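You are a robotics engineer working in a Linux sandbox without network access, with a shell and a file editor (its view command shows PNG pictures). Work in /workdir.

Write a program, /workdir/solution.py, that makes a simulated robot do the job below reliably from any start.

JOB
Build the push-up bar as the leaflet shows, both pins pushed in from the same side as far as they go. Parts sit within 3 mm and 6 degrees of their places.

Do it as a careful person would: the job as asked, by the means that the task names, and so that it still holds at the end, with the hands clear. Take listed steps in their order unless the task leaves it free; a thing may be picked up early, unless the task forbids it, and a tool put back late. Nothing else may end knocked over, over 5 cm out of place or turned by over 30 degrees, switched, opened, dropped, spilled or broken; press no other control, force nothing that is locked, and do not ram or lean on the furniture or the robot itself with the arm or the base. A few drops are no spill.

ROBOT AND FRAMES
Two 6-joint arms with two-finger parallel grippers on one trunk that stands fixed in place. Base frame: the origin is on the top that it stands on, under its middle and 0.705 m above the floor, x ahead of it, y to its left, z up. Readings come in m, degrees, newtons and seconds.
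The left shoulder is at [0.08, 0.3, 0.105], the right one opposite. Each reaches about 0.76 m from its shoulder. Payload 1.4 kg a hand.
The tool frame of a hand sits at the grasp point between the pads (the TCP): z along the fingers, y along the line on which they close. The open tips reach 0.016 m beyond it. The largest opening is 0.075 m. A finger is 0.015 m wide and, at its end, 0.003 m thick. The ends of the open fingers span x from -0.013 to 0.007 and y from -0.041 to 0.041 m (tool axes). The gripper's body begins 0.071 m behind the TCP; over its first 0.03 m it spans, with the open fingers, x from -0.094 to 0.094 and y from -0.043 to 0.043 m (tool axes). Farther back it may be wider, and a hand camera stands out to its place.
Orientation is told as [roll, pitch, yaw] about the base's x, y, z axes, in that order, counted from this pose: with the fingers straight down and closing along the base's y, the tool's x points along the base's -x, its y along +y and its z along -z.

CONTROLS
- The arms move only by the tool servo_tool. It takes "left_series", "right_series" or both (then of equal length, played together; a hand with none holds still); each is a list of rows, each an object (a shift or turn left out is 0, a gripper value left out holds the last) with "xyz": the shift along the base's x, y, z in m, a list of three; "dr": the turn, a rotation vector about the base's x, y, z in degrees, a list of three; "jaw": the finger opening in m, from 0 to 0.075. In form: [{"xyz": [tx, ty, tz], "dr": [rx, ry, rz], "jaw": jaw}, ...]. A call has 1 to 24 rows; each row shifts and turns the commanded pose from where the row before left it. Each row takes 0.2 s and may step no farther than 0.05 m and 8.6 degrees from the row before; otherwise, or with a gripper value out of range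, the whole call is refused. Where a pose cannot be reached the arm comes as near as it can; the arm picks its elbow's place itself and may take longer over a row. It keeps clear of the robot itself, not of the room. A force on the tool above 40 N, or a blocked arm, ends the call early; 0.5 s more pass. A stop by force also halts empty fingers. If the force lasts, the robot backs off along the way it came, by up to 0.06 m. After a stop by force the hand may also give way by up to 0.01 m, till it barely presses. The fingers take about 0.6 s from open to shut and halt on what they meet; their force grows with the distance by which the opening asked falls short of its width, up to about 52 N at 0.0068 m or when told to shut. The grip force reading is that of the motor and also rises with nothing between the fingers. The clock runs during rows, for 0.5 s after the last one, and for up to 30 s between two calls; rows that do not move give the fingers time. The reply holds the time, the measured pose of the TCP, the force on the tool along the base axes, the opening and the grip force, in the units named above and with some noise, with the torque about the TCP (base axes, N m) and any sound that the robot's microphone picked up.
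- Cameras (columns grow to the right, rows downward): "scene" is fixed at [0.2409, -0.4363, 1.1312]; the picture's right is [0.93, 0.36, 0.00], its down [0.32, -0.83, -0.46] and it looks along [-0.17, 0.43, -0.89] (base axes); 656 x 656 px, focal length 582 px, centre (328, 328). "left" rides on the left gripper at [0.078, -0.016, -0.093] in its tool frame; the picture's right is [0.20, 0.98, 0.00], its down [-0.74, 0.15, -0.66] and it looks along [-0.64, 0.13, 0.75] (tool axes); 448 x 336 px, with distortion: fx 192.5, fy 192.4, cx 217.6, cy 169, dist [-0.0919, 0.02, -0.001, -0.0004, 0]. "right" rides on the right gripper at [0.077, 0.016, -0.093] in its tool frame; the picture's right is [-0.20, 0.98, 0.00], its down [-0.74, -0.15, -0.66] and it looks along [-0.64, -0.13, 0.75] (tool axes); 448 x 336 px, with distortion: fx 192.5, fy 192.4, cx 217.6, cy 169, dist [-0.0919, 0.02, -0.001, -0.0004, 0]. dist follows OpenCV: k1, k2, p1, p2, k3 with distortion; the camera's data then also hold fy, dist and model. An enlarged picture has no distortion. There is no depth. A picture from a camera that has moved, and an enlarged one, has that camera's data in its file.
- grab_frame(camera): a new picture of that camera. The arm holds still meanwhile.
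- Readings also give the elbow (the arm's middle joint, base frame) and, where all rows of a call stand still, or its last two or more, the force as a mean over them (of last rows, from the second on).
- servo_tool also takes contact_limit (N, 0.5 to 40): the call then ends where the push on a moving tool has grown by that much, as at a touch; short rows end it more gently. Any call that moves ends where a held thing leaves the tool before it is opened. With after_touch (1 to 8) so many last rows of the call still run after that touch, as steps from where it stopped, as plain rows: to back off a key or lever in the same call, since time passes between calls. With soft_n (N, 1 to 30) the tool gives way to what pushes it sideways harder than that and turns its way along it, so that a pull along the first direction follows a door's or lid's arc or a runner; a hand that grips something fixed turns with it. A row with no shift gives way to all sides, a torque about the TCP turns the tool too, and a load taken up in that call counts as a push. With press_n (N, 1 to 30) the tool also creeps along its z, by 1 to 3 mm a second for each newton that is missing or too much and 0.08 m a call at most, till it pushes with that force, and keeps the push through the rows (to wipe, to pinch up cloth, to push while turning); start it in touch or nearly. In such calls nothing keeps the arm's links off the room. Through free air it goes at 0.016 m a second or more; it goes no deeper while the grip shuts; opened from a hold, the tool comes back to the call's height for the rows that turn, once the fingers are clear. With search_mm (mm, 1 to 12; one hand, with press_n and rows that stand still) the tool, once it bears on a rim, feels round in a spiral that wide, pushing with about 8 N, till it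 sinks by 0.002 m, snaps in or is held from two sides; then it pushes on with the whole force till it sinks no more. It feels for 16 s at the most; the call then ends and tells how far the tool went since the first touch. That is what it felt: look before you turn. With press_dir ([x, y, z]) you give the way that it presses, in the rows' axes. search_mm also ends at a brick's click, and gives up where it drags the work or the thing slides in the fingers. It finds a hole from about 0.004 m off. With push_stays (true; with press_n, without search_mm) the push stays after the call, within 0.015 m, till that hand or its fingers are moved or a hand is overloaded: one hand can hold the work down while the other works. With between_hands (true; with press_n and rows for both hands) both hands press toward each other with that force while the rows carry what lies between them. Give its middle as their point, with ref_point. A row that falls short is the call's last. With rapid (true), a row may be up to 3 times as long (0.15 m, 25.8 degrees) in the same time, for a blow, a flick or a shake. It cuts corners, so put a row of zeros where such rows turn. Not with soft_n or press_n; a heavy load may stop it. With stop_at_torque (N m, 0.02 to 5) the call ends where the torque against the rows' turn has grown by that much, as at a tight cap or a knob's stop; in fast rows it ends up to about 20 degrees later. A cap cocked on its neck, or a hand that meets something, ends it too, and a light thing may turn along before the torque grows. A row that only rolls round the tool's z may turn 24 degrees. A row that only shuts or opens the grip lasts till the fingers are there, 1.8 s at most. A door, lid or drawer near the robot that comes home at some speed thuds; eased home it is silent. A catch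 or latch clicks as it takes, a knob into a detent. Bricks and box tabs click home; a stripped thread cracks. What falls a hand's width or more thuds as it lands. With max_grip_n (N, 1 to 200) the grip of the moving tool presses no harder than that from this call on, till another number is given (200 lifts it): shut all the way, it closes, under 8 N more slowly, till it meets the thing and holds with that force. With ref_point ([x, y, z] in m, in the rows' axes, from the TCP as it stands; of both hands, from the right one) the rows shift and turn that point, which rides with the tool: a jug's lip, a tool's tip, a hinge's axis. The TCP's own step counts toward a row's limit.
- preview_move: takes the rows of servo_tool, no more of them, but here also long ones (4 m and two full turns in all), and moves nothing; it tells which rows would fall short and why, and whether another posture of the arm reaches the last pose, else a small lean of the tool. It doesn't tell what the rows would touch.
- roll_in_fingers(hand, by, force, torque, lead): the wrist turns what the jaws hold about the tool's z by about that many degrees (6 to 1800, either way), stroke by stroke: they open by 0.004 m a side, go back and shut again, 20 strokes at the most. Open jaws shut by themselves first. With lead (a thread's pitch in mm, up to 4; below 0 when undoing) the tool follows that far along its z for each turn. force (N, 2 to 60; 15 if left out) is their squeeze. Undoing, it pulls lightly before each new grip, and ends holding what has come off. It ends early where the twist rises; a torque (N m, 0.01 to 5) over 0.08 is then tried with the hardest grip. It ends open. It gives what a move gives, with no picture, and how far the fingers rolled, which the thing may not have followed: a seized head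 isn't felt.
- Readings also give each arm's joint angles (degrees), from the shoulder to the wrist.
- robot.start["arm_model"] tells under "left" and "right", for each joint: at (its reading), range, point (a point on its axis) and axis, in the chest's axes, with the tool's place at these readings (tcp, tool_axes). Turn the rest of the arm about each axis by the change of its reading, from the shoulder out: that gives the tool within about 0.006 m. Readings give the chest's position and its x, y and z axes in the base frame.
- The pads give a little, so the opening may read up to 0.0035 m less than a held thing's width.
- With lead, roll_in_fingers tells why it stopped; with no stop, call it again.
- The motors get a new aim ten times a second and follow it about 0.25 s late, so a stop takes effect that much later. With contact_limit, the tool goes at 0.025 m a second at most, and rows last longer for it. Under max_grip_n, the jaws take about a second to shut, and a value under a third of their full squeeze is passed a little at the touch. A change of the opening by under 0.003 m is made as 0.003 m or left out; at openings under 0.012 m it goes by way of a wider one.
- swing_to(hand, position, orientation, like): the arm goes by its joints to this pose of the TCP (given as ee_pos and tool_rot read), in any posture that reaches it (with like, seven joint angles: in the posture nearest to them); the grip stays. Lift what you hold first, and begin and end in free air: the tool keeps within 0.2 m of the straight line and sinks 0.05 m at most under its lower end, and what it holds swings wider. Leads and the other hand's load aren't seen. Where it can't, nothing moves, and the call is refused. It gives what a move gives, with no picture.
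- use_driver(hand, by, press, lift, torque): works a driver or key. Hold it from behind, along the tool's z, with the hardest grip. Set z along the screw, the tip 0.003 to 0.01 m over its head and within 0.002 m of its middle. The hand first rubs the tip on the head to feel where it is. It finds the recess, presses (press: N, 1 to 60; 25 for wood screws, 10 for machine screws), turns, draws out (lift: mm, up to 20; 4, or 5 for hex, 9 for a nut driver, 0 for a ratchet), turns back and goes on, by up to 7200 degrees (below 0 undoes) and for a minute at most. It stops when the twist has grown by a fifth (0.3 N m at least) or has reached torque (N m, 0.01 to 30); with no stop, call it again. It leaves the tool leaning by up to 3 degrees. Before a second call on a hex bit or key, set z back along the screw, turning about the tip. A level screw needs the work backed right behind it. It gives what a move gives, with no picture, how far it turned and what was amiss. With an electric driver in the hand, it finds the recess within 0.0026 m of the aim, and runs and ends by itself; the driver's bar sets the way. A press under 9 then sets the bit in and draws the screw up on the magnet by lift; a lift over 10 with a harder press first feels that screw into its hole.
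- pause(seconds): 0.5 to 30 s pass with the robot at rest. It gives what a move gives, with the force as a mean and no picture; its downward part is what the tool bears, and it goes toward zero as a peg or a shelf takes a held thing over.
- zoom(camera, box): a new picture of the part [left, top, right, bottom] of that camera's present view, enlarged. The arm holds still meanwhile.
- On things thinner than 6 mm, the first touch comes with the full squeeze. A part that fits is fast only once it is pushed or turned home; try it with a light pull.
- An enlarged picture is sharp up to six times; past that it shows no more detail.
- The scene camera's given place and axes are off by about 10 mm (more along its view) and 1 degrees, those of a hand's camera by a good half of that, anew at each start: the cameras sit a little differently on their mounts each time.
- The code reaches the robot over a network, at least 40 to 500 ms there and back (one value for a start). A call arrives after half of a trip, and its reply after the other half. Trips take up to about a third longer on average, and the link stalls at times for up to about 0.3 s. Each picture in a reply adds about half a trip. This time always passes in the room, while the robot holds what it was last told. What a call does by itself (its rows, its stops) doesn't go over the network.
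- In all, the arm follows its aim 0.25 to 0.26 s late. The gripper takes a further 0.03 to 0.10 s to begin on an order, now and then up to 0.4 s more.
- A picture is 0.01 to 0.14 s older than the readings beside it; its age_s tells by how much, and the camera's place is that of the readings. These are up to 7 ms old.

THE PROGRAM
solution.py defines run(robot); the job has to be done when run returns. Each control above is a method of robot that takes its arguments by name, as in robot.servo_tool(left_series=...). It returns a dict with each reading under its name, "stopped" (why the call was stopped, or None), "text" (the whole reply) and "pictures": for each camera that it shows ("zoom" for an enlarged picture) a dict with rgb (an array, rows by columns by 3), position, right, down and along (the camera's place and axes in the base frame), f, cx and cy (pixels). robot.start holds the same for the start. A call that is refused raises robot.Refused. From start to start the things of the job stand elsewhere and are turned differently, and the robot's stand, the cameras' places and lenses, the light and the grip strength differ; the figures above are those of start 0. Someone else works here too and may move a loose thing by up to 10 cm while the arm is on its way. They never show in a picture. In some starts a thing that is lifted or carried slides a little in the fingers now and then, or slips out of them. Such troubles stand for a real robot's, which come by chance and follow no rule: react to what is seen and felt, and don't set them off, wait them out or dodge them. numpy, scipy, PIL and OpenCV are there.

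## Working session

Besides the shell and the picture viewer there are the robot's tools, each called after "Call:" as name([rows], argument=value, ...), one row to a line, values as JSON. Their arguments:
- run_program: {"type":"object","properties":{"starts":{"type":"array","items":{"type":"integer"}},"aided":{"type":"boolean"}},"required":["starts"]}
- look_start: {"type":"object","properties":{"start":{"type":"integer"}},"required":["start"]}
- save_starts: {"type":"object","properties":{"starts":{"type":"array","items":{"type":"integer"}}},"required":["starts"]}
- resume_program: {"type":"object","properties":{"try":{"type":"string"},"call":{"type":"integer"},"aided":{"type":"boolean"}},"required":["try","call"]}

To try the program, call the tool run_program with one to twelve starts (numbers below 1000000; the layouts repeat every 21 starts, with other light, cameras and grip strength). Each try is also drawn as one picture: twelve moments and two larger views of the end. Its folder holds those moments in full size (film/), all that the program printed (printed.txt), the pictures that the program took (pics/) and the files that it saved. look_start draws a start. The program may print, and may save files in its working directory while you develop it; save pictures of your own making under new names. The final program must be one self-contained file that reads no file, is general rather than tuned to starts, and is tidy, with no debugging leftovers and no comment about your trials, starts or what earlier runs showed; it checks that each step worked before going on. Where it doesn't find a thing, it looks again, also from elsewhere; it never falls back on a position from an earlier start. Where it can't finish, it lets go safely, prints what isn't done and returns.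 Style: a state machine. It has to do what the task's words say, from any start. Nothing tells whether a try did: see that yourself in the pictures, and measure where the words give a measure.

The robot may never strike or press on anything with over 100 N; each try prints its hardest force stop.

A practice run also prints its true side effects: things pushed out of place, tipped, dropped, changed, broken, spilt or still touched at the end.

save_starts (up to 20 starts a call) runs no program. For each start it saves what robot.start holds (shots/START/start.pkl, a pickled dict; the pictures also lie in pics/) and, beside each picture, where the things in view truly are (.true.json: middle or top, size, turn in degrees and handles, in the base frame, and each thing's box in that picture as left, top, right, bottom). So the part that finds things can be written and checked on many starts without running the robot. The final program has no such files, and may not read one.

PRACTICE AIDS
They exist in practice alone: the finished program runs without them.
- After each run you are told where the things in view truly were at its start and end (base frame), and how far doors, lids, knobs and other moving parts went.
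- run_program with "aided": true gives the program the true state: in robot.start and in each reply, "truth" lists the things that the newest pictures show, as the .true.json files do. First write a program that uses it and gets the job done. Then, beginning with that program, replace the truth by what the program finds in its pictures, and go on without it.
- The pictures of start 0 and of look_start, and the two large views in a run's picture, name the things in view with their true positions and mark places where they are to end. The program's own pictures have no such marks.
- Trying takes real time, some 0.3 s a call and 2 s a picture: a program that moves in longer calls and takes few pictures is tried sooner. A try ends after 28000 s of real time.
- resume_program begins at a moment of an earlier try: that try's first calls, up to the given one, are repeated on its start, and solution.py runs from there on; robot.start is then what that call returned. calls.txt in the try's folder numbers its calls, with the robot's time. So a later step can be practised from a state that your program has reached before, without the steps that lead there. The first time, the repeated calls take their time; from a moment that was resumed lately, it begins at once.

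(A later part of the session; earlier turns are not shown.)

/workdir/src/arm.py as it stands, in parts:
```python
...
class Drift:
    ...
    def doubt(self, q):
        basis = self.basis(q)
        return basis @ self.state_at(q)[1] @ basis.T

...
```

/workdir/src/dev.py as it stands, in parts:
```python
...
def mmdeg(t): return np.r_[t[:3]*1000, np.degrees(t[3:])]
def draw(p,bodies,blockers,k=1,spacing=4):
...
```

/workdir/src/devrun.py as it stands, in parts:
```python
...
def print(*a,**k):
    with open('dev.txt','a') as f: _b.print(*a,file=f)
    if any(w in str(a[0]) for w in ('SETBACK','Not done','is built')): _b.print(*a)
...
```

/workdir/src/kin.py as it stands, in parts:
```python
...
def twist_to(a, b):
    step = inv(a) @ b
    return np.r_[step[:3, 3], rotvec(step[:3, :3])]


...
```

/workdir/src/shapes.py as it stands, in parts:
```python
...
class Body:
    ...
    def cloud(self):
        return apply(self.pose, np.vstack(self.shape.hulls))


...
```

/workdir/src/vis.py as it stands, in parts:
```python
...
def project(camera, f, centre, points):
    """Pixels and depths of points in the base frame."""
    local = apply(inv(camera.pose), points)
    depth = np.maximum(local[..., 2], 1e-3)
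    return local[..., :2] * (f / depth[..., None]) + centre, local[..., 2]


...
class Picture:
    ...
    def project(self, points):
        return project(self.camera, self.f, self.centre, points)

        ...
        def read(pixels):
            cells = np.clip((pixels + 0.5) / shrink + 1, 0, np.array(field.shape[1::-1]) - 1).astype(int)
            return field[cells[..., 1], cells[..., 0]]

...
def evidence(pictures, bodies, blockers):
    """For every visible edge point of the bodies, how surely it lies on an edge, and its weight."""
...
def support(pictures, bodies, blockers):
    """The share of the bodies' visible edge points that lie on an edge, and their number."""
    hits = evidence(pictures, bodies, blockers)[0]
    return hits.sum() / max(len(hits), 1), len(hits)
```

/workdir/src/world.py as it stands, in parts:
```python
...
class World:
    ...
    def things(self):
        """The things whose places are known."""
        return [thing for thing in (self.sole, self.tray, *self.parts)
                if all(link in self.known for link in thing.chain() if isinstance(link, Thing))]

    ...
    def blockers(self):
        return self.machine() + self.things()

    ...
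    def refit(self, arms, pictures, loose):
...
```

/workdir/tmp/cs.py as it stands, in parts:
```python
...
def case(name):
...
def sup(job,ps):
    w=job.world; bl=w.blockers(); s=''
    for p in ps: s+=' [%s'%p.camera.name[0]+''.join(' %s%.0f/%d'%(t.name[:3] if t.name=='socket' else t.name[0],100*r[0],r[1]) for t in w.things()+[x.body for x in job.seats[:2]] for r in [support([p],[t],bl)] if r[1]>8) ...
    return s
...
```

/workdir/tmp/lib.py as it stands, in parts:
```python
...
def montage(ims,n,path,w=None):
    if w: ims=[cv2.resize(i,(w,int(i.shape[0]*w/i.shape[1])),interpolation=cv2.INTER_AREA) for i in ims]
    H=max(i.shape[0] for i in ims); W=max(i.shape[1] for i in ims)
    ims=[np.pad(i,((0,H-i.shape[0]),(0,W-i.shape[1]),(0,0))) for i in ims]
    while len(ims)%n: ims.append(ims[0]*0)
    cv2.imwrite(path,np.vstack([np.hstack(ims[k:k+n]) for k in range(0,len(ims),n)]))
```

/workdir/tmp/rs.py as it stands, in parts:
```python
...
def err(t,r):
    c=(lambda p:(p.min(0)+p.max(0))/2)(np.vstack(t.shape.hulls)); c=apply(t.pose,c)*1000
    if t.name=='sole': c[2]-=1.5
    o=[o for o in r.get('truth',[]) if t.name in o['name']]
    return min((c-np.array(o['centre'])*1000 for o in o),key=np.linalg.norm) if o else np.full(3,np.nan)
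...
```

```bash
cd /workdir && sed -n '/CARRY #22[0-9]/,$p' runs/017_start4/dev.txt | cut -c1-260; grep -n -B6 -A3 "MISSING" runs/017_start6/dev.txt | cut -c1-260
```

```text
75-CHOOSE #108 t=194
76-  plan left pin -> spot z in part (0.9 0.0 -0.5) 1s
77-FETCH #108 t=194
78-   #112 [l t88/283 p90/69 p88/52] [s t92/520 p95/55 p97/56] dL(0.9 -1.3 -0.2 0.7 0.4 -0.0) ERRpin(0.4 1.7 -0.0) 1s
79-   #115 [l t85/291 p85/72 p89/44] [s t93/458 p89/52 p98/56] ERRpin(0.5 1.8 -0.2) 1s
80-CARRY #118 t=214
81:   #122 [l t36/222 p64/100] [s t95/163 p16/41] ERRpin(-1.0 1.7 1.0) MISSING hold 2s
82-  SETBACK #122 Setback not seen as expected: hold
83-RECOVER #122 t=222
84-CARRY #123 t=226
--
101-      short 83.5 aside 4.5 turned 1.8 (2.6 -3.7) w16.3
102-ENTER #150 t=264
103-   #153 [l s98/53 u58/77 g96/43 p76/85] [r s87/178 t62/16 u94/213 u99/44 g76/86 p91/104] dL(-0.6 2.9 -1.0 0.5 0.5 -0.4) dhold(-0.3 -0.4 2.0 0.0 -0.1 -1.7) 4s
104-      short 62.1 aside 7.7 turned 2.5 (-0.8 -7.6) w16.3
105-   #158 [l s100/48 u74/79 g99/42 p86/88] [r s88/178 t53/15 u93/232 u99/45 g89/82 p92/101] [s s81/48 u99/22 g92/38 p49/42] dL(0.0 -0.2 1.4 -0.1 -0.1 -0.0) dhold(-0.0 -0.3 -1.6 0.0 0.1 -0.1) 18s
106-      short 61.3 aside 4.3 turned 0.7 (1.9 -3.8) w16.3
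107:   #162 [l s98/49 u14/83 g92/42 p85/87] [r s40/174 t36/16 u42/219 u41/46 g23/81 p39/99] MISSING hold 3s
108-  SETBACK #162 Setback not seen as expected: hold
109-RECOVER #162 t=315
110-CARRY #163 t=321
```

```bash
cd /workdir && cat tmp/grid.py; ls runs/017_start4/look_2[3-9]*; python tmp/grid.py tmp/g.jpg 1 1600 runs/017_start4/look_241.jpg runs/017_start4/look_247.jpg runs/017_start4/look_264.jpg
```

```text
import sys,cv2,numpy as np
out=sys.argv[1]; n=int(sys.argv[2]); w=int(sys.argv[3]); fs=sys.argv[4:]
ims=[]
for f in fs:
    im=cv2.imread(f); h=int(round(im.shape[0]*w/im.shape[1])); im=cv2.resize(im,(w,h),interpolation=cv2.INTER_AREA if w<im.shape[1] else cv2.INTER_CUBIC)
    cv2.putText(im,f.split('/')[-1][:-4],(4,14),0,0.5,(0,255,0),1); ims.append(im)
H=max(i.shape[0] for i in ims)
ims=[np.vstack([i,np.zeros((H-i.shape[0],w,3),np.uint8)]) for i in ims]
while len(ims)%n: ims.append(np.zeros_like(ims[0]))
cv2.imwrite(out,np.vstack([np.hstack(ims[k:k+n]) for k in range(0,len(ims),n)]))
runs/017_start4/look_232.jpg
runs/017_start4/look_239.jpg
runs/017_start4/look_241.jpg
runs/017_start4/look_245.jpg
runs/017_start4/look_247.jpg
runs/017_start4/look_262.jpg
runs/017_start4/look_264.jpg
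runs/017_start4/look_269.jpg
runs/017_start4/look_271.jpg
runs/017_start4/look_286.jpg
runs/017_start4/look_288.jpg
```

View /workdir/tmp/g.jpg

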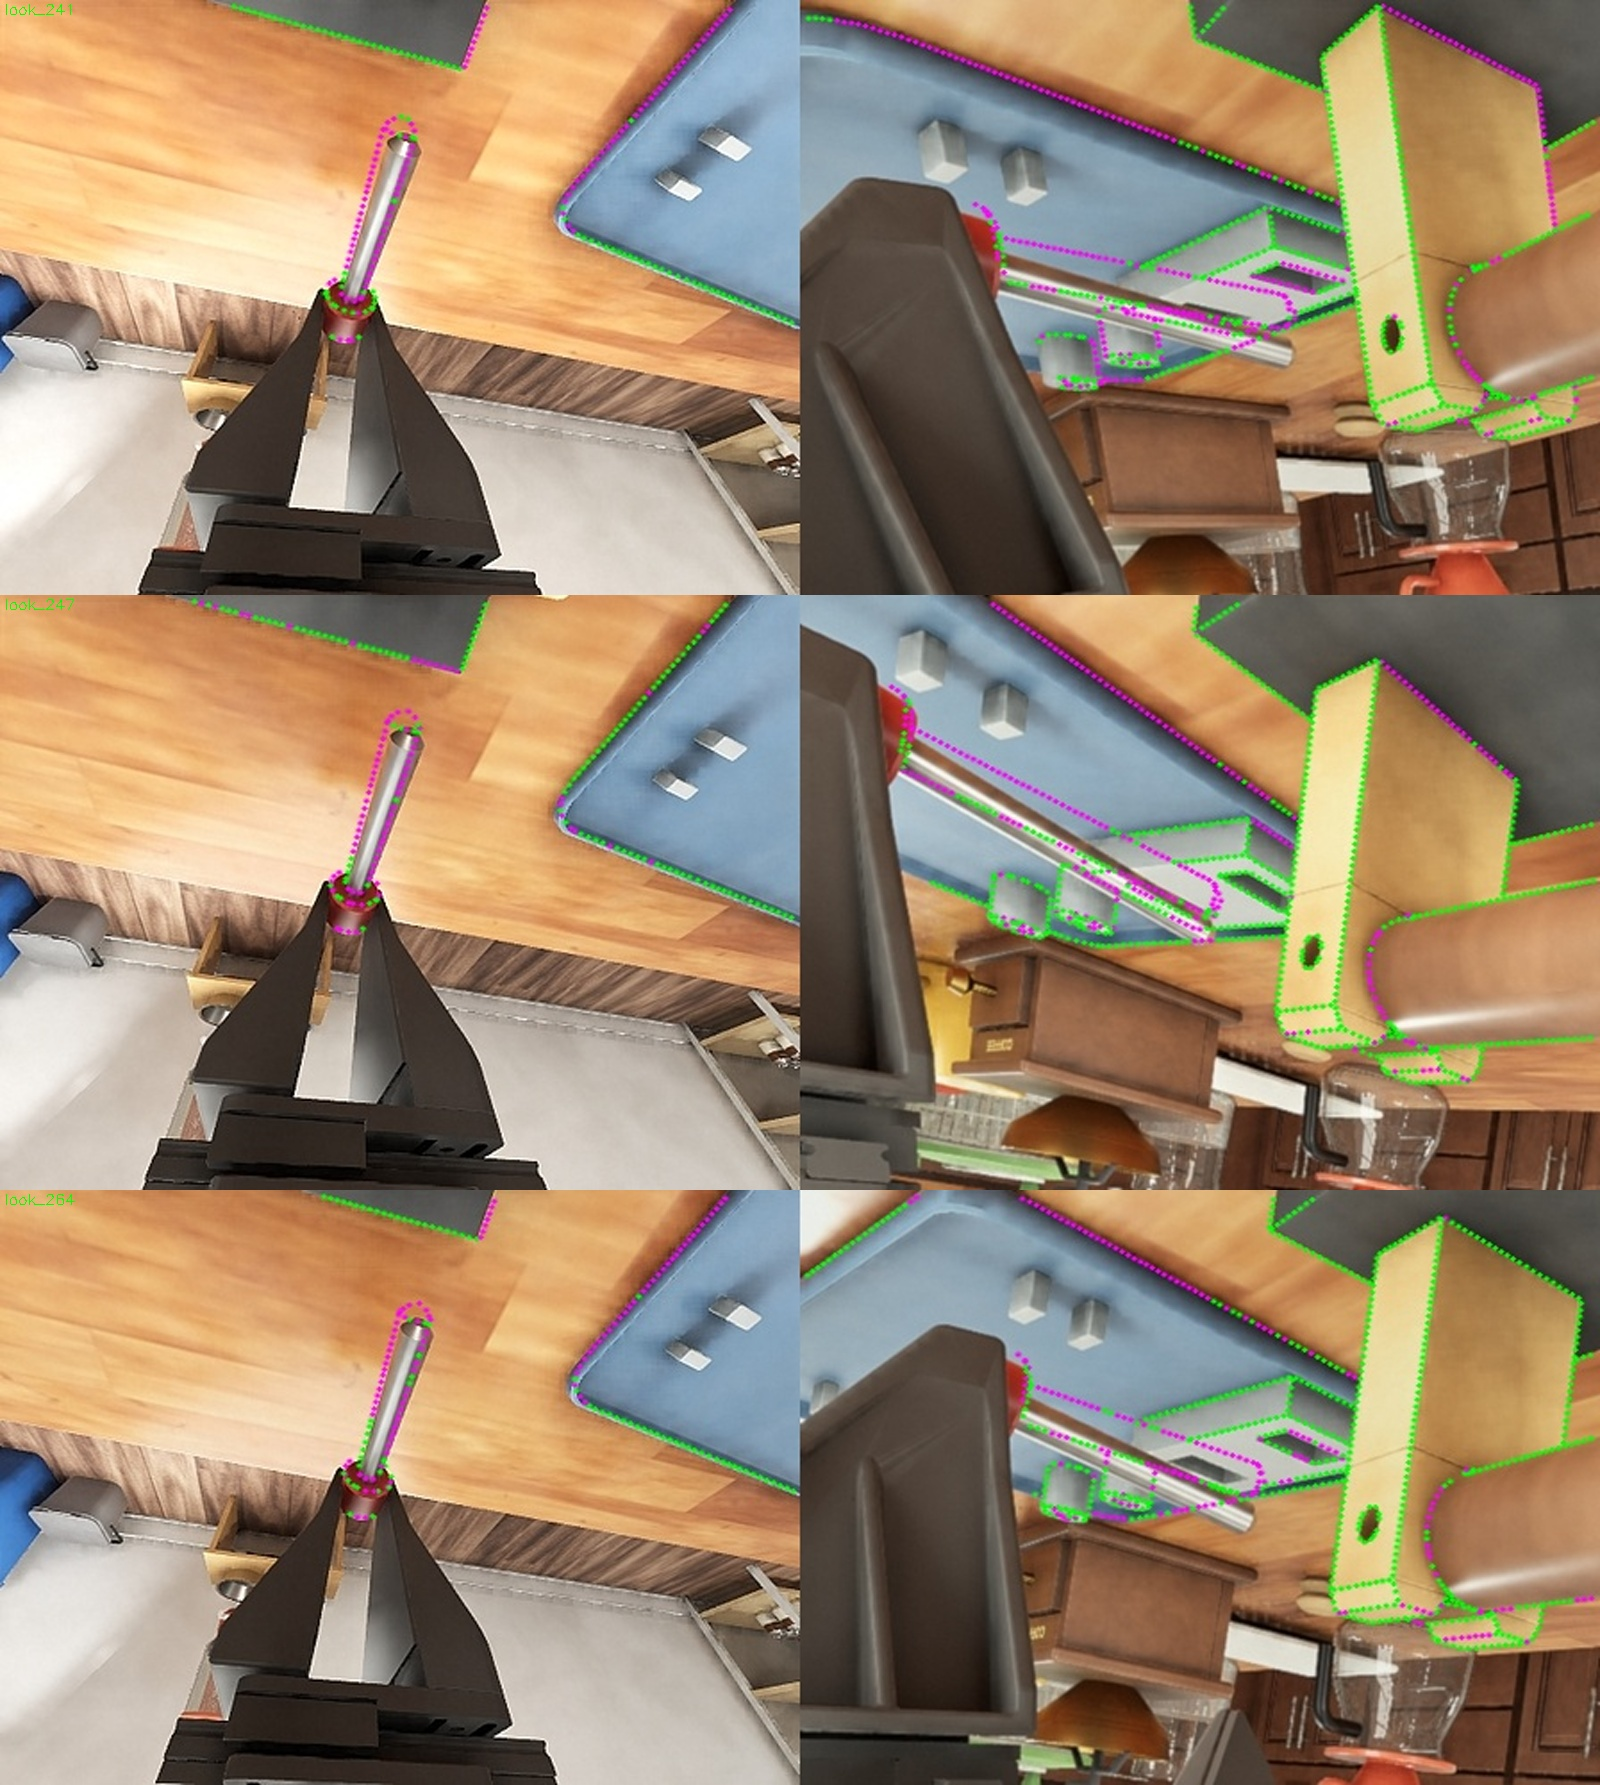

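```bash
cd /workdir && cat tmp/mkcases.py tmp/cs.py tmp/c7.py tmp/c6.py; sed -n '/^CHOOSE #22/,$p' runs/017_start4/dev.txt | cut -c1-260 | head -40
```

```text
"""replay runs with the present code and store every look as a case"""
exec(open('/workdir/tmp/rs.py').read())
import io,re
for _k,_v in list(globals().items()):
    if isinstance(_v,type) and _v.__module__=='__main__': _v.__module__='_sol'; setattr(_m,_k,_v)
class P(pickle.Pickler):
    def persistent_id(self,o): return 'robot' if isinstance(o,Replay) else None
_look=World.look; _refit=World.refit; CUR={}
def look(self,arms,points,loose):
    CUR['first']=True
    return _look(self,arms,points,loose)
def refit(self,arms,ps,loose,tries):
    if CUR.pop('first',False):
        rb=self.robot; idx=[]
        for p in ps:
            idx.append(next(i for i in range(rb.n,0,-1) if rb.log[i][0]=='zoom' and rb.log[i][1]['camera']==p.camera.name))
        P(open('tmp/cases/%s_%03d.pkl'%(CUR['name'],rb.n),'wb')).dump((CUR['job'],arms,idx,loose,CUR['state']))
    return _refit(self,arms,ps,loose,tries)
World.look=look; World.refit=refit
for run in sys.argv[1:]:
    ns=sorted({int(re.search(r'ck_(\d+)',f)[1]) for f in glob.glob(run+'/ck_*.pkl')})
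    CUR['name']=run.split('/')[-1]
    rb0=Replay(run)
    for n,m in zip(ns,ns[1:]+[len(rb0.log)-1]):
        f=sorted(glob.glob(run+'/ck_%03d_*.pkl'%n),key=os.path.getmtime)[-1]
        rb0.n=n
        class U(pickle.Unpickler):
            def persistent_load(self,i): return rb0
        job,state=U(open(f,'rb')).load(); state=State[state]; CUR['job']=job
        if state.name in ('SURVEY','RECOVER','INSPECT'): continue
        try:
            while rb0.n<m and state is not State.DONE:
                CUR['state']=state.name; state=job.step(state)
        except (Setback,AssertionError,IndexError) as e: print(run,n,rb0.n,type(e).__name__,e)
"""stored looks"""
exec(open('/workdir/tmp/rs.py').read())
_RB={}
def case(name):
    run,n=name.rsplit('_',1)
    rb=_RB.get(run) or _RB.setdefault(run,Replay('runs/'+run)); rb.n=int(n)
    class U(pickle.Unpickler):
        def persistent_load(self,i): return rb
    job,arms,idx,loose,state=U(open('tmp/cases/%s.pkl'%name,'rb')).load(); w=job.world
    ps=[Picture(rb.reply(i)['pictures']['zoom'],w.eye if c=='scene' else w.arms[c].camera) for i in idx for c in [rb.log[i][1]['camera']]]
    forks=job.seats[2].body
    if forks.parent is w.sole:
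        forks.parent=Body('middle',None,forks.local,w.sole); forks.local=np.eye(4)
        if job.target in job.pin_seats and job.seats[0].body in loose or job.target in job.pin_seats and job.seats[1].body in loose: loose[forks]=WOBBLY
    for b in loose:
        if b is w.sole: loose[b]=FLAT
    for a in w.arms.values(): a.drift.at_first=Drift(a.hand).at_first
    return job,arms,ps,loose,state,rb.log[idx[-1]][2]
def names(pat='*'): return sorted(os.path.basename(f)[:-4] for f in glob.glob('tmp/cases/%s.pkl'%pat))
def sup(job,ps):
    w=job.world; bl=w.blockers(); s=''
    for p in ps: s+=' [%s'%p.camera.name[0]+''.join(' %s%.0f/%d'%(t.name[:3] if t.name=='socket' else t.name[0],100*r[0],r[1]) for t in w.things()+[x.body for x in job.seats[:2]] for r in [support([p],[t],bl)] if r[1]>8)+']'
    return s
def pic(job,ps,k=1): 
    w=job.world; ims=[draw(p,w.things(),w.blockers(),k) for p in ps]; H=min(i.shape[0] for i in ims)
    return np.hstack([cv2.resize(i,(i.shape[1]*H//i.shape[0],H),interpolation=cv2.INTER_AREA) for i in ims])
exec(open('/workdir/tmp/cs.py').read())
ims=[]
for nm in sys.argv[1:]:
    job,arms,ps,loose,state,r=case(nm); w=job.world; a=arms[0]; e0=a.drift.error(a.q); b4={b:b.local for b in [*loose,w.sole]}
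    m=w.refit(arms,ps,loose)
    print(nm,sup(job,ps),mmdeg(a.drift.error(a.q)-e0).round(1),[b.name for b in m],(err(job.part,r)-err(w.sole,r)).round(1),[(b.name,mmdeg(twist_to(b4[b],b.local)).round(1)) for b in b4])
    print('   truth',[(o['name'][:8],o['centre'],{k:v for k,v in o.items() if k in('turn','tilt','lean')}) for o in r['truth'] if any(x in o['name'] for x in('sole','upright','bar'))])
    ims.append(pic(job,ps,2))
montage(ims,1,'tmp/g.jpg',1300)
exec(open('/workdir/tmp/cs.py').read())
for run in sys.argv[1:]:
    drifts={h:Drift(h) for h in SIDE}; out=[]
    for nm in names(run+'_*'):
        job,arms,ps,loose,state,r=case(nm); w=job.world
        for h,a in w.arms.items(): a.drift=drifts[h]; a.stands_at(a.read)
        pre=[(a.drift.error(a.q),a.drift.doubt(a.q)) for a in arms]
        t0=time.process_time(); m=w.refit(arms,ps,loose); s=''
        for a,(e,D) in zip(arms,pre):
            x=twist_to(a.read,a.tool.local); s+=' %s %s inn %s chi %.0f'%(a.hand[0],mmdeg(x).round(0),mmdeg(x-e).round(0),strain(x-e,D))
            out.append((nm,a.hand,a.q,x,a.lag(),state))
        o=job.target.offset(job.part) if job.holding() else (0,0)
        print(nm[-3:],state[:3],job.part.name[:3],s,[b.name for b in m] or '',(err(job.part,r)-err(w.sole,r)).round(1),'%.1f'%(o[0]*1e3),'%.1fs'%(time.process_time()-t0),flush=True)
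    pickle.dump(out,open('tmp/drift_%s.pkl'%run,'wb'))
CHOOSE #225 t=395
  plan left pin -> second pin z in part (1.0 0.0 0.1) 0s
FETCH #225 t=395
   #229 [l t98/286 p76/96] [s t94/562 u92/122 p59/96] dL(-2.9 0.3 2.4 -0.2 -0.3 -0.1) dpin(0.9 -0.0 0.1 1.4 -4.7 -0.1) ERRupr(-1.1 1.7 -0.1) ERRpin(1.5 1.9 -2.5) 2s
   #232 [l t96/256 p82/66] [s t95/525 u91/124 p62/76] dpin(1.1 0.2 0.5 1.0 -3.1 0.1) ERRupr(-1.0 1.7 -0.1) ERRpin(1.0 2.8 -4.6) 1s
CARRY #235 t=418
   #239 [r s93/48 t80/98 u75/79 u90/74 g94/89 p50/23 p53/32] dR(1.3 -3.4 -1.4 0.7 0.2 0.0) ERRupr(-0.8 1.7 -0.1) ERRpin(-1.2 -0.4 -4.4) 1s
   #241 [l s78/35 t56/60 p27/67] [r s91/32 t54/264 u71/205 g72/61 p31/87] ERRupr(-0.8 1.7 -0.1) ERRpin(-1.2 0.6 -4.4) MISSING hold 6s
  SETBACK #241 Setback not seen as expected: hold
RECOVER #241 t=423
CARRY #242 t=440
   #245 [r s97/48 t80/130 u72/106 u93/99 g77/115 p61/43 p38/52] dR(-0.1 0.7 1.1 -0.2 0.1 -0.0) ERRpin(-0.5 0.6 -4.5) 1s
   #247 [l s67/39 t77/60 p23/65] [r s96/36 t65/250 u84/193 g76/81 p27/103] ERRpin(-0.5 0.6 -4.5) MISSING hold 13s
  SETBACK #247 Setback not seen as expected: hold
RECOVER #247 t=442
SURVEY #248 t=460
   confirm#257 grip bar True (-0.6 -0.3 0.9 -0.3 0.3 -0.1)
   [('sole', '(212.9 4.6 23.7)', 46.7), ('tray', '(494.1 270.4 -0.5)', 38.2)] [True, True, True, True, False]  ERRtra(1.1 2.4 -0.5) ERRpin(0.1 5.7 -4.4)
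CHOOSE #258 t=473
  plan left pin -> second pin z in part (-0.0 -1.0 0.1) 0s
CARRY #258 t=473
   #262 [r s95/87 t75/90 u81/158 u86/64 g93/105 p50/35 p48/25] dR(1.1 0.2 -0.2 0.1 -0.1 0.2) ERRpin(-0.6 0.7 -5.5) 1s
   #264 [l s75/24 t52/57 p38/65] [r s90/25 t61/240 u87/202 g69/65 p33/74] ERRpin(-0.6 0.7 -5.5) MISSING hold 12s
  SETBACK #264 Setback not seen as expected: hold
RECOVER #264 t=480
CARRY #265 t=503
   #269 [r s92/54 t74/97 u94/90 g88/78 p61/25] [s t94/99 u100/23] dR(-2.2 1.8 1.0 -0.7 -0.3 -0.3) ERRpin(-0.4 0.1 -4.6) 0s
   #271 [l s47/44 t43/61 p33/67] [r t67/214 u85/211 g77/92 p34/68] ERRpin(-0.4 0.1 -4.6) MISSING hold 13s
  SETBACK #271 Setback not seen as expected: hold
RECOVER #271 t=505
SURVEY #272 t=524
   confirm#281 grip bar True (-0.7 -0.4 0.7 -0.3 0.2 -0.1)
   confirm#282 pin True (-0.1 -0.5 1.0 -0.2 -0.6 -0.0)
   [('sole', '(213.0 5.0 23.7)', 46.6), ('tray', '(494.3 270.5 -0.4)', 38.2)] [True, True, True, True, False]  ERRtra(1.3 2.5 -0.4) ERRupr(-1.1 1.6 -0.6) ERRupr(0.0 1.3 -0.3) ERRpin(-0.8 1.4 0.5) ERRpin(0.3 5.1 -3.8)
CHOOSE #282 t=537
  plan left pin -> second pin z in part (-0.0 -1.0 0.1) 0s
CARRY #282 t=537
   #286 [r s97/112 t80/64 u87/37 u96/38 g83/54 p46/19] ERRpin(-1.2 0.9 -5.2) 1s
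   #288 [l s77/39 t48/62 p40/67] [r s81/27 t63/237 u86/140 g48/28 p31/67] ERRpin(-1.2 0.9 -5.2) MISSING hold 12s
  SETBACK #288 Setback not seen as expected: hold
```

```bash
cd /workdir && sed -i 's/def refit(self,arms,ps,loose,tries)/def refit(self,arms,ps,loose)/; s/_refit(self,arms,ps,loose,tries)/_refit(self,arms,ps,loose)/' tmp/mkcases.py && du -sh tmp/cases runs && df -h /workdir | tail -1; (python tmp/mkcases.py runs/017_start4 runs/017_start6 > tmp/o1 2>&1 &); timeout 560 python tmp/mkcases.py runs/017_start5 runs/017_start3 > tmp/o2 2>&1; cat tmp/o1 tmp/o2; ls tmp/cases | cut -c1-10 | sort | uniq -c
```

```text
678M	tmp/cases
1.8G	runs
/dev/vda        252G  3.9G   78G   5% /
     73 015_start1
     78 016_start0
     69 016_start2
     49 016_start3
      8 016_start5
     52 017_start3
     66 017_start4
    100 017_start5
     61 017_start6
```

```bash
cd /workdir && cat > tmp/c8.py <<'EOF'
"""fit without revert; crops round the part"""
exec(open('/workdir/tmp/cs.py').read())
def crop(job,p,size=380):
    w=job.world; px=p.project(job.part.cloud())[0]; c=(px.min(0)+px.max(0))/2; h=max(np.ptp(px,axis=0).max()*0.6,30); k=size/(2*h)
    im=draw(p,w.things(),w.blockers(),3,5); M=np.array([[k/3,0,size/2-c[0]*k],[0,k/3,size/2-c[1]*k]])
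    return cv2.warpAffine(im,M,(size,size),flags=cv2.INTER_AREA)
def rawfit(job,arms,ps,loose):
    w=job.world; s=w.sees; w.sees=lambda *a:True; m=w.refit(arms,ps,loose); del w.sees
if __name__=='__main__':
  ims=[]
  for nm in sys.argv[1:]:
    job,arms,ps,loose,state,r=case(nm); w=job.world; b4={b:b.local for b in [*loose,*(a.tool for a in arms)]}
    rawfit(job,arms,ps,loose)
    print(nm,sup(job,ps),(err(job.part,r)-err(w.sole,r)).round(1),[(b.name,mmdeg(twist_to(b4[b],b.local)).round(1).tolist()) for b in b4 if b.name in('hold','tool')])
    ims+=[crop(job,p) for p in ps[:2]]
  montage(ims,4,'tmp/g.jpg')
EOF
python tmp/c8.py 017_start4_241 017_start4_247 017_start4_264 017_start6_122 017_start6_162 017_start5_163 017_start5_217 017_start5_196
```

```text
017_start4_241  [l s99/35 t94/60 p71/66] [r s83/31 t63/259 u95/207 g71/60 p35/83] [-0.   0.9 -4. ] [('hold', [-0.5, 0.4, -0.8, 0.1, -0.1, 1.1]), ('tool', [0.5, 0.6, 0.6, -0.5, -0.1, -0.0]), ('tool', [-0.2, -0.1, -0.4, -0.2, 0.2, -0.1])]
017_start4_247  [l s100/41 t94/61 p67/66] [r s96/35 t66/255 u93/193 g79/78 p34/99] [-0.1  0.5 -4. ] [('hold', [0.1, 0.1, -2.2, 0.2, -2.8, 1.5]), ('tool', [0.5, -0.0, 0.7, -0.1, 0.2, -0.1]), ('tool', [0.0, 0.1, -0.7, -0.1, 0.0, -0.1])]
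017_start4_264  [l s100/24 t97/56 p69/65] [r s92/27 t67/247 u94/201 g72/66 p31/74] [ 0.1  0.9 -5.5] [('hold', [0.1, 0.0, -1.6, 0.1, -0.1, 0.9]), ('tool', [0.2, 0.6, 1.9, -0.9, -0.2, 0.0]), ('tool', [-0.8, -0.2, -0.4, -0.0, 0.3, -0.3])]
017_start6_122  [l t96/214 p54/103] [s t95/166 p57/42] [0.5 0.2 1.7] [('hold', [0.3, -0.5, -1.6, -0.5, 0.6, 0.9]), ('tool', [-0.0, 1.9, 1.2, -0.7, -0.3, -0.3])]
017_start6_162  [l s100/49 u77/78 g100/41 p92/89] [r s89/182 t52/14 u95/218 u97/44 g92/75 p34/99] [-0.2  1.8  2.2] [('hold', [0.5, -0.3, -0.9, 0.0, 1.6, -0.3]), ('tool', [0.1, 0.5, -0.2, -0.0, 0.0, 0.0]), ('tool', [1.4, 0.4, 0.9, -0.2, 0.3, 0.1])]
017_start5_163  [l t89/216 p51/99] [s t98/320 p55/83] [ 0.9 -0.6  3.3] [('hold', [0.5, 1.2, -0.4, 0.1, 0.6, -0.4]), ('tool', [1.3, 4.1, -0.5, -0.5, 0.4, -0.1])]
017_start5_217  [l u86/216 g90/147 p49/19] [ 0.6 -1.8  0.9] [('hold', [-1.6, -0.9, 0.6, 0.0, -0.6, -0.6]), ('tool', [-0.2, 0.4, 0.4, 0.1, 0.2, -0.1])]
017_start5_196  [l s65/35 u45/130 g81/148 p90/52] [2.6 1.1 2.1] [('hold', [-0.1, -0.0, 0.1, 0.0, 0.1, 0.1]), ('tool', [-2.3, 2.3, -1.4, -2.2, -0.1, -1.6])]
```

View /workdir/tmp/g.jpg

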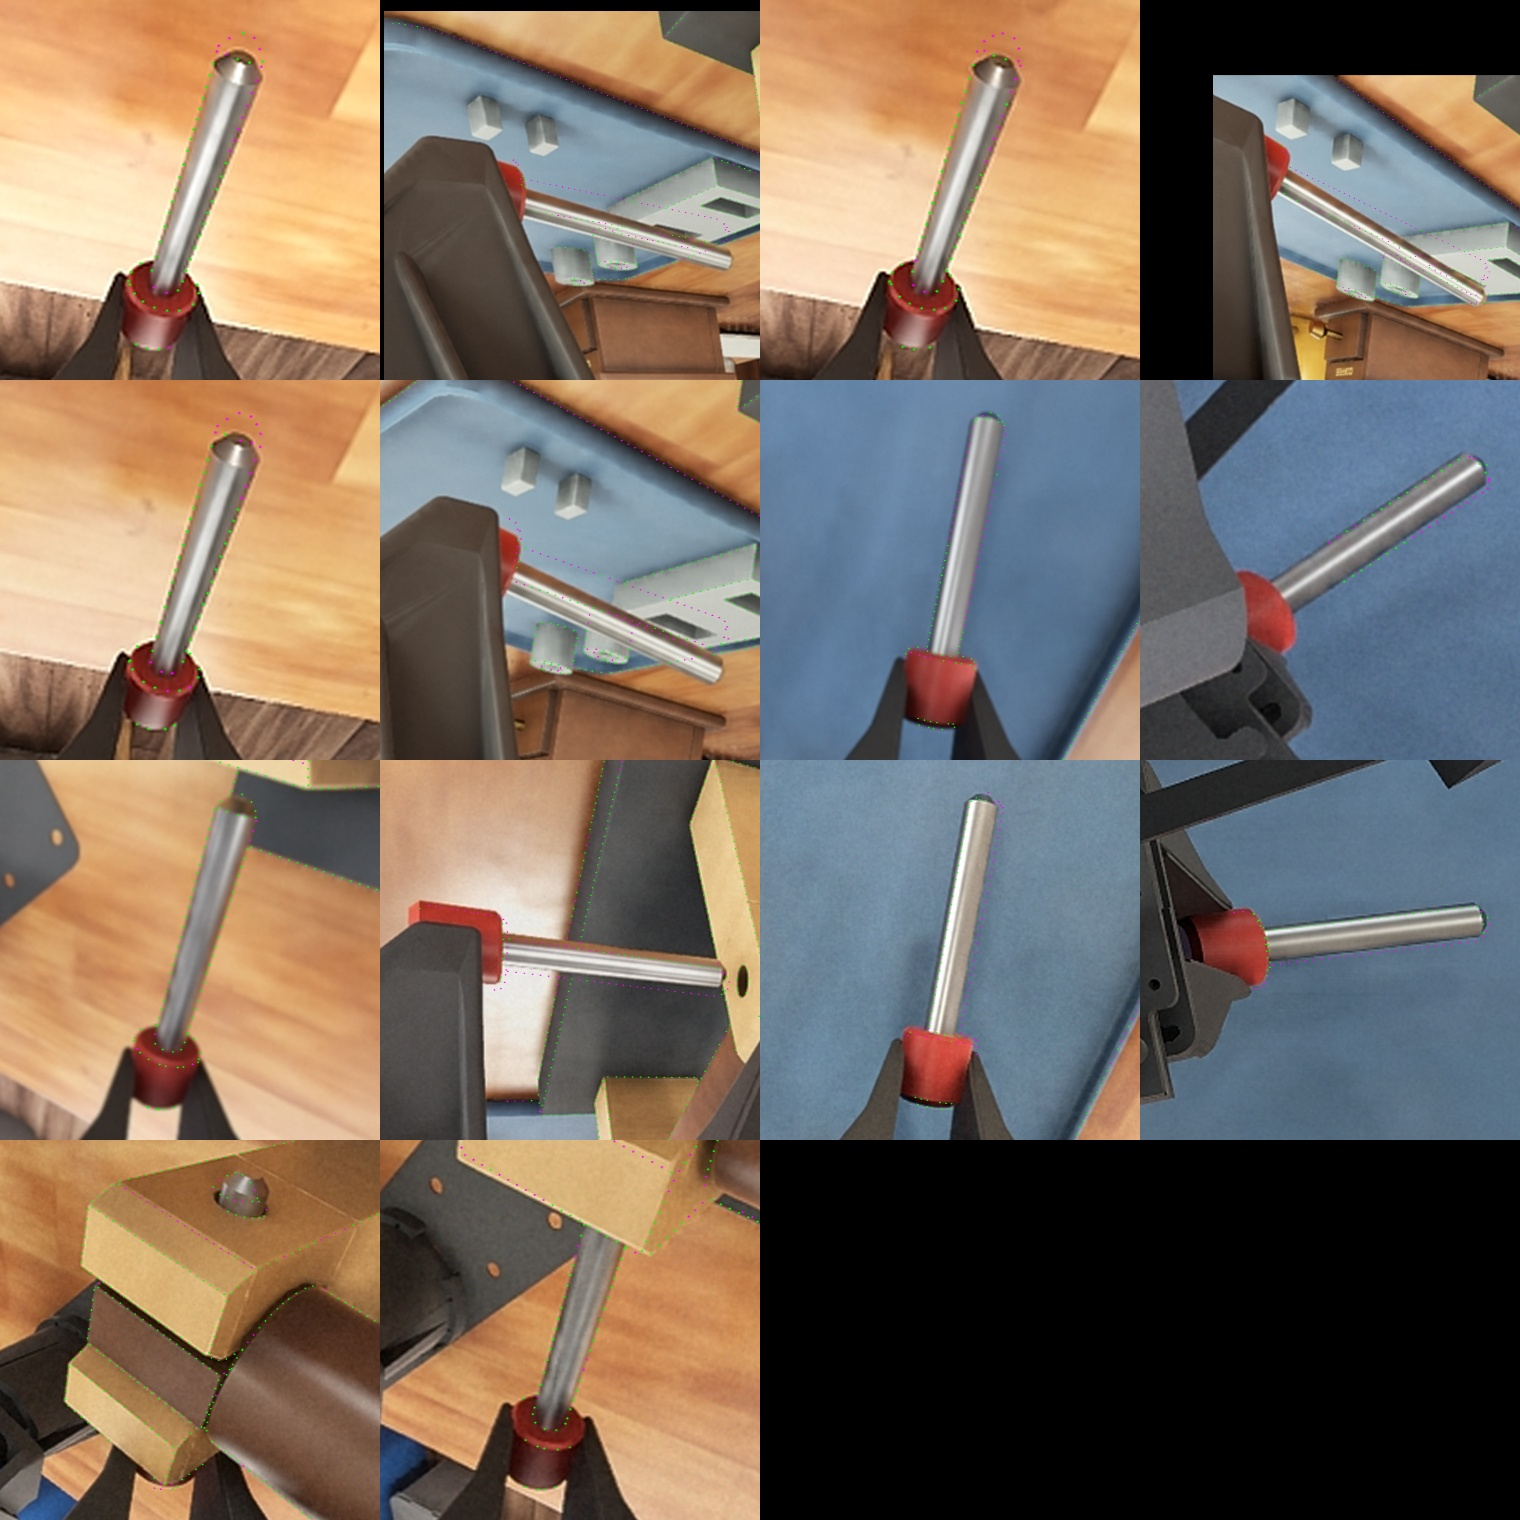

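```bash
cd /workdir && cat > tmp/c9.py <<'EOF'
exec(open('/workdir/tmp/c8.py').read().split("if __name__")[0])
_ex=explore; _fit=fit
for nm in sys.argv[1:]:
    job,arms,ps,loose,state,r=case(nm); w=job.world; h=job.arm.hold; h0=h.local; t0=job.arm.tool.local
    print(nm,[(b.name,np.sqrt(np.diag(d)).round(4).tolist()) for b,d in loose.items() if b is h], np.sqrt(np.diag(job.arm.drift.doubt(job.arm.q))).round(4))
    def fit(*a,**k):
        s=' pre hold %s tool %s'%(mmdeg(twist_to(h0,h.local)).round(1),mmdeg(twist_to(t0,job.arm.tool.local)).round(1)); o=_fit(*a,**k)
        hits,wt=evidence(a[0],a[1],a[3])
        print(s,'post',mmdeg(twist_to(h0,h.local)).round(1),[round(support([p],[job.part],a[3])[0],2) for p in ps],'%.2f %.2f'%((hits-.4)@wt,hits@wt/wt.sum())); return o
    w.refit(arms,ps,loose)
EOF
python tmp/c9.py 017_start4_241 017_start4_247 017_start6_122 017_start6_162 017_start5_163
```

```text
017_start4_241 [('hold', [0.0025, 0.0015, 0.0025, 0.0209, 0.0611, 0.0209])] [0.   0.   0.   0.01 0.01 0.01]
 pre hold [0. 0. 0. 0. 0. 0.] tool [0. 0. 0. 0. 0. 0.] post [-0.5  0.4 -0.8  0.1 -0.1  1.1] [np.float64(0.71), np.float64(0.35)] 4.70 0.77
 pre hold [-3.2  0.2  1.9  2.2  2.2  1.7] tool [ 5.8  2.2 14.9 -5.3 -4.9 -1.1] post [-1.7  0.  -0.6  0.1  6.   0.6] [np.float64(0.95), np.float64(0.19)] 4.07 0.70
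 pre hold [-1.5 -0.6 -0.7 -2.9  7.2  1.2] tool [ 13.9   7.6 -33.4   6.4  -7.   -0.6] post [-1.3 -0.  -1.   0.1  6.9  0.4] [np.float64(0.98), np.float64(0.18)] 4.43 0.71
 pre hold [-5.   0.8  3.   2.7 -7.1  3.3] tool [ 5.6  2.  14.2 -5.4 -5.  -1.4] post [-3.6  0.9  2.4  0.1 -1.2  1.2] [np.float64(0.64), np.float64(0.18)] 3.77 0.67
 pre hold [-1.3  0.3 -0.1 -2.5  7.8  0.4] tool [ 6.2  1.8 12.6 -4.3 -5.  -0.8] post [-1.5  0.  -0.8  0.1  6.5  0.5] [np.float64(0.97), np.float64(0.29)] 4.42 0.71
 pre hold [-1.1 -0.8 -2.2 -3.2  5.9  1.3] tool [ 14.7   7.1 -38.6   6.2  -6.2  -1.2] post [-1.4 -0.  -0.9  0.1  6.6  0.5] [np.float64(0.98), np.float64(0.35)] 4.42 0.71
017_start4_247 [('hold', [0.006, 0.0015, 0.006, 0.0262, 0.2094, 0.0262])] [0.01 0.01 0.01 0.02 0.03 0.03]
 pre hold [0. 0. 0. 0. 0. 0.] tool [0. 0. 0. 0. 0. 0.] post [ 0.1  0.1 -2.2  0.2 -2.8  1.5] [np.float64(0.67), np.float64(0.34)] 4.90 0.77
 pre hold [-11.8   3.1  11.1   6.1  -3.8   3.3] tool [ 14.1   7.7 -30.9   6.8  -6.1  -0.8] post [-11.7   2.4  11.1  -0.1  -3.4   2.8] [np.float64(0.5), np.float64(0.38)] 3.70 0.66
 pre hold [-1.2  0.4 -0.1  1.7  7.6 -0.5] tool [ 15.7   9.5 -34.4   8.   -6.7  -0.8] post [-1.1 -0.1 -1.2  0.   7.5  0.2] [np.float64(0.97), np.float64(0.45)] 4.63 0.72
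 pre hold [-9.9  1.8 10.4 -3.7 -6.3 -0. ] tool [ 14.3   7.4 -31.7   6.8  -6.1  -0.8] post [-11.    2.1  10.7  -0.4  -6.1   0.1] [np.float64(0.56), np.float64(0.37)] 3.81 0.67
 pre hold [-0.7  0.6  0.1 -2.5  8.  -0.5] tool [ 15.6   7.5 -35.9   8.4  -7.2   0.7] post [-1.3 -0.1 -1.   0.   7.   0.3] [np.float64(0.96), np.float64(0.29)] 4.93 0.74
 pre hold [-10.4   2.4  10.8  -2.4  -5.   -0.7] tool [ 14.3   7.8 -30.9   6.6  -6.4  -0.9] post [-11.    2.1  10.7  -0.3  -6.5   0.1] [np.float64(0.56), np.float64(0.37)] 3.71 0.66
 pre hold [-0.7  0.7 -0.4 -4.   6.9 -0.4] tool [ 16.    9.  -37.6   7.8  -7.   -0.8] post [-1.3 -0.1 -1.   0.   7.2  0.3] [np.float64(0.97), np.float64(0.2)] 4.24 0.69
 pre hold [ -7.5   4.7  35.8 -37.1  18.5   1.3] tool [ 14.    8.  -29.2   6.9  -6.1  -0.9] post [-8.9  5.  30.7 -1.  14.2 -2.8] [np.float64(0.51), np.float64(0.71)] 4.25 0.69
 pre hold [-0.7  2.3  0.9 15.5  8.  -2.9] tool [ 21.    9.2 -76.8  15.2  -6.1  -0.3] post [-0.9 -0.1 -1.5 -0.   7.9  0.1] [np.float64(0.98), np.float64(0.49)] 4.40 0.70
 pre hold [ -8.5   5.2  38.6 -26.2  13.6   4.1] tool [ 14.6   7.7 -33.    6.8  -6.4  -0.9] post [-9.2  8.5 35.7 -3.2 14.6 -0.9] [np.float64(0.58), np.float64(0.74)] 4.38 0.68
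017_start6_122 [('hold', [0.0025, 0.0015, 0.0025, 0.0209, 0.0611, 0.0209])] [0.   0.   0.   0.01 0.01 0.01]
 pre hold [0. 0. 0. 0. 0. 0.] tool [0. 0. 0. 0. 0. 0.] post [-0.8  0.   0.  -0.1 -1.2  0.2] [np.float64(0.85), np.float64(0.4)] 2.23 0.72
 pre hold [ 1.6 -0.  -2.7 -0.8 -1.1  0.3] tool [-0.   1.   0.6 -1.6 -0.8 -0.3] post [ 0.3 -0.5 -1.6 -0.5  0.6  0.9] [np.float64(0.54), np.float64(0.57)] 2.78 0.80
 pre hold [ 0.7  0.2 -1.4  0.2  0.   0.9] tool [-0.6  1.5  0.5 -1.3 -0.3  0. ] post [ 0.9  1.2 -2.4 -0.   0.8 -0.2] [np.float64(0.54), np.float64(0.51)] 2.70 0.79
 pre hold [ 1.4  0.1 -2.5 -0.1 -0.2  0.5] tool [-0.7  1.7  0.5 -0.9 -0.   0.1] post [ 0.7  1.3 -2.1 -0.   0.7 -0.2] [np.float64(0.53), np.float64(0.48)] 2.67 0.78
017_start6_162 [('hold', [0.0025, 0.0015, 0.0025, 0.0209, 0.0611, 0.0209])] [0. 0. 0. 0. 0. 0.]
 pre hold [0. 0. 0. 0. 0. 0.] tool [0. 0. 0. 0. 0. 0.] post [ 0.   0.4  2.7 -0.1  0.2 -0.1] [np.float64(0.76), np.float64(0.39)] 6.37 0.81
 pre hold [-0.5  0.3  9.3 -1.8 -1.9  1.9] tool [ -0.2  -2.4 -11.3  -1.    1.1  -0.5] post [-0.  -0.  -0.  -0.   0.  -0.2] [np.float64(0.85), np.float64(0.89)] 6.70 0.83
 pre hold [ 0.5  0.2 -2.9  2.2 -0.4 -0.7] tool [-0.  -0.3 -1.7 -0.4  0.3 -0.1] post [ 0.5 -0.3 -0.9  0.   1.6 -0.3] [np.float64(0.92), np.float64(0.34)] 6.94 0.85
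017_start5_163 [('hold', [0.0025, 0.0015, 0.0025, 0.0209, 0.0611, 0.0209])] [0.   0.   0.   0.01 0.01 0.01]
 pre hold [0. 0. 0. 0. 0. 0.] tool [0. 0. 0. 0. 0. 0.] post [-1.5  0.1  2.1  0.1 -0.3 -0.2] [np.float64(0.87), np.float64(0.39)] 1.99 0.66
 pre hold [-0.6  0.4  2.   0.6  1.2  0.8] tool [ 1.9  3.4 -1.2 -0.9 -0.  -0.3] post [ 0.2  1.2 -0.1  0.1  1.  -0.4] [np.float64(0.5), np.float64(0.52)] 2.63 0.74
 pre hold [ 1.9  2.4 -0.7  3.2 -2.3  0.2] tool [ 2.5  3.2 -1.4 -1.  -0.4 -0.5] post [ 0.9  1.1 -0.9  0.1 -0.2 -0.4] [np.float64(0.5), np.float64(0.56)] 2.74 0.76
 pre hold [-0.6  0.4  1.8  0.5  1.   0.7] tool [ 2.1  3.4 -1.2 -0.9 -0.1 -0.3] post [ 0.2  1.2 -0.1  0.1  1.  -0.4] [np.float64(0.5), np.float64(0.52)] 2.64 0.75
 pre hold [ 2.   3.  -0.9  6.7 -2.3  2.1] tool [ 2.4  3.3 -1.5 -1.1 -0.3 -0.5] post [ 0.5  1.2 -0.4  0.1  0.6 -0.4] [np.float64(0.51), np.float64(0.55)] 2.79 0.76
```

```bash
cd /workdir && cat > tmp/t3.py <<'EOF'
"""tray rim: mean colour gradient profile across the rim, by view elevation"""
exec(open('/workdir/tmp/cs.py').read())
ims=[]
for nm in sys.argv[1:]:
    job,arms,ps,loose,state,r=case(nm); w=job.world; w.refit(arms,ps,loose)
    for p in ps[:1]:
        ims.append(draw(p,[w.tray],w.blockers(),2,9))
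montage(ims,2,'tmp/g.jpg')
EOF
grep -h "\[l t[4-7]" runs/017*/dev.txt | cut -c1-60 | head -20; grep "\[l t[4-7]" runs/016*/dev.txt | cut -c1-80 | head; grep "\[r.* t[4-7]./[12].." runs/01[67]*/dev.txt | cut -c1-40 | head -30
```

```text
   #25 [l t73/184 u74/182 u59/70 g76/142] [s s98/99 t62/285 
   #28 [l t76/159 u84/172 u73/57 g81/137] [s s99/101 t60/286
   #26 [l t79/174 u89/185 u92/73 g86/144] [s s100/50 t87/403
   #29 [l t71/160 u96/180 u95/55 g93/141] [s s100/50 t86/396
   #219 [l t78/276 p94/20] [s s85/27 t95/506 u90/143 g61/17 
   #252 [l t59/149 u78/163 g66/141 p90/43] [r t92/181 u94/23
   #255 [l t56/158 u80/241 g75/150 p84/30] [r t91/241 u93/23
   #258 [l t57/140 u82/210 g89/155] [r t91/271 u95/199 g78/1
runs/016_start0/dev.txt:   #25 [l t71/174 u90/183 u89/75 g72/149] [s s96/56 t76/
runs/016_start0/dev.txt:   #28 [l t76/156 u91/183 u86/57 g70/148] [s s97/55 t75/
runs/016_start2/dev.txt:   #24 [l t65/179 u91/178 u86/70 g85/144 p68/13] [s s100
runs/016_start2/dev.txt:   #26 [l t71/155 u92/179 u88/60 g84/144] 0s
runs/016_start3/dev.txt:   #28 [l t44/173 u24/185 u27/76 g40/152] [s s98/98 t66/
runs/016_start3/dev.txt:   #28 [l t44/173 u25/186 u28/76 g40/152] [s s98/98 t65/
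runs/016_start3/dev.txt:   #42 [l t64/180 u84/161 u52/58 g63/136] dL(1.8 3.1 -0.
runs/016_start3/dev.txt:   #44 [l t70/173 u93/156 u68/47 g48/124] dL(1.6 2.1 0.6
runs/016_start0/dev.txt:   #292 [l s99/5
runs/016_start0/dev.txt:   #296 [l s98/9
runs/016_start0/dev.txt:   #301 [l s99/9
runs/016_start0/dev.txt:   #305 [l s92/8
runs/016_start0/dev.txt:   #321 [l s98/4
runs/016_start0/dev.txt:   #327 [l s98/9
runs/017_start4/dev.txt:   #241 [l s78/3
runs/017_start4/dev.txt:   #247 [l s67/3
runs/017_start4/dev.txt:   #264 [l s75/2
runs/017_start4/dev.txt:   #271 [l s47/4
runs/017_start4/dev.txt:   #288 [l s77/3
runs/017_start5/dev.txt:   #278 [r s94/1
runs/017_start6/dev.txt:   #153 [l s98/5
runs/017_start6/dev.txt:   #158 [l s100/
runs/017_start6/dev.txt:   #199 [l s90/3
runs/017_start6/dev.txt:   #246 [l s98/5
```

```bash
cd /workdir && ls tmp/cases | grep -E "017_start(3|6)_(02|25)" ; python tmp/t3.py 017_start3_025 017_start3_252 017_start4_239 017_start4_245
```

```text
017_start3_022.pkl
017_start3_025.pkl
017_start3_028.pkl
017_start6_022.pkl
017_start6_024.pkl
017_start6_026.pkl
017_start6_252.pkl
017_start6_255.pkl
017_start6_258.pklTraceback (most recent call last):
  File "/workdir/tmp/t3.py", line 5, in <module>
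    job,arms,ps,loose,state,r=case(nm); w=job.world; w.refit(arms,ps,loose)
                              ~~~~^^^^
  File "<string>", line 9, in case
FileNotFoundError: [Errno 2] No such file or directory: 'tmp/cases/017_start3_252.pkl'
```

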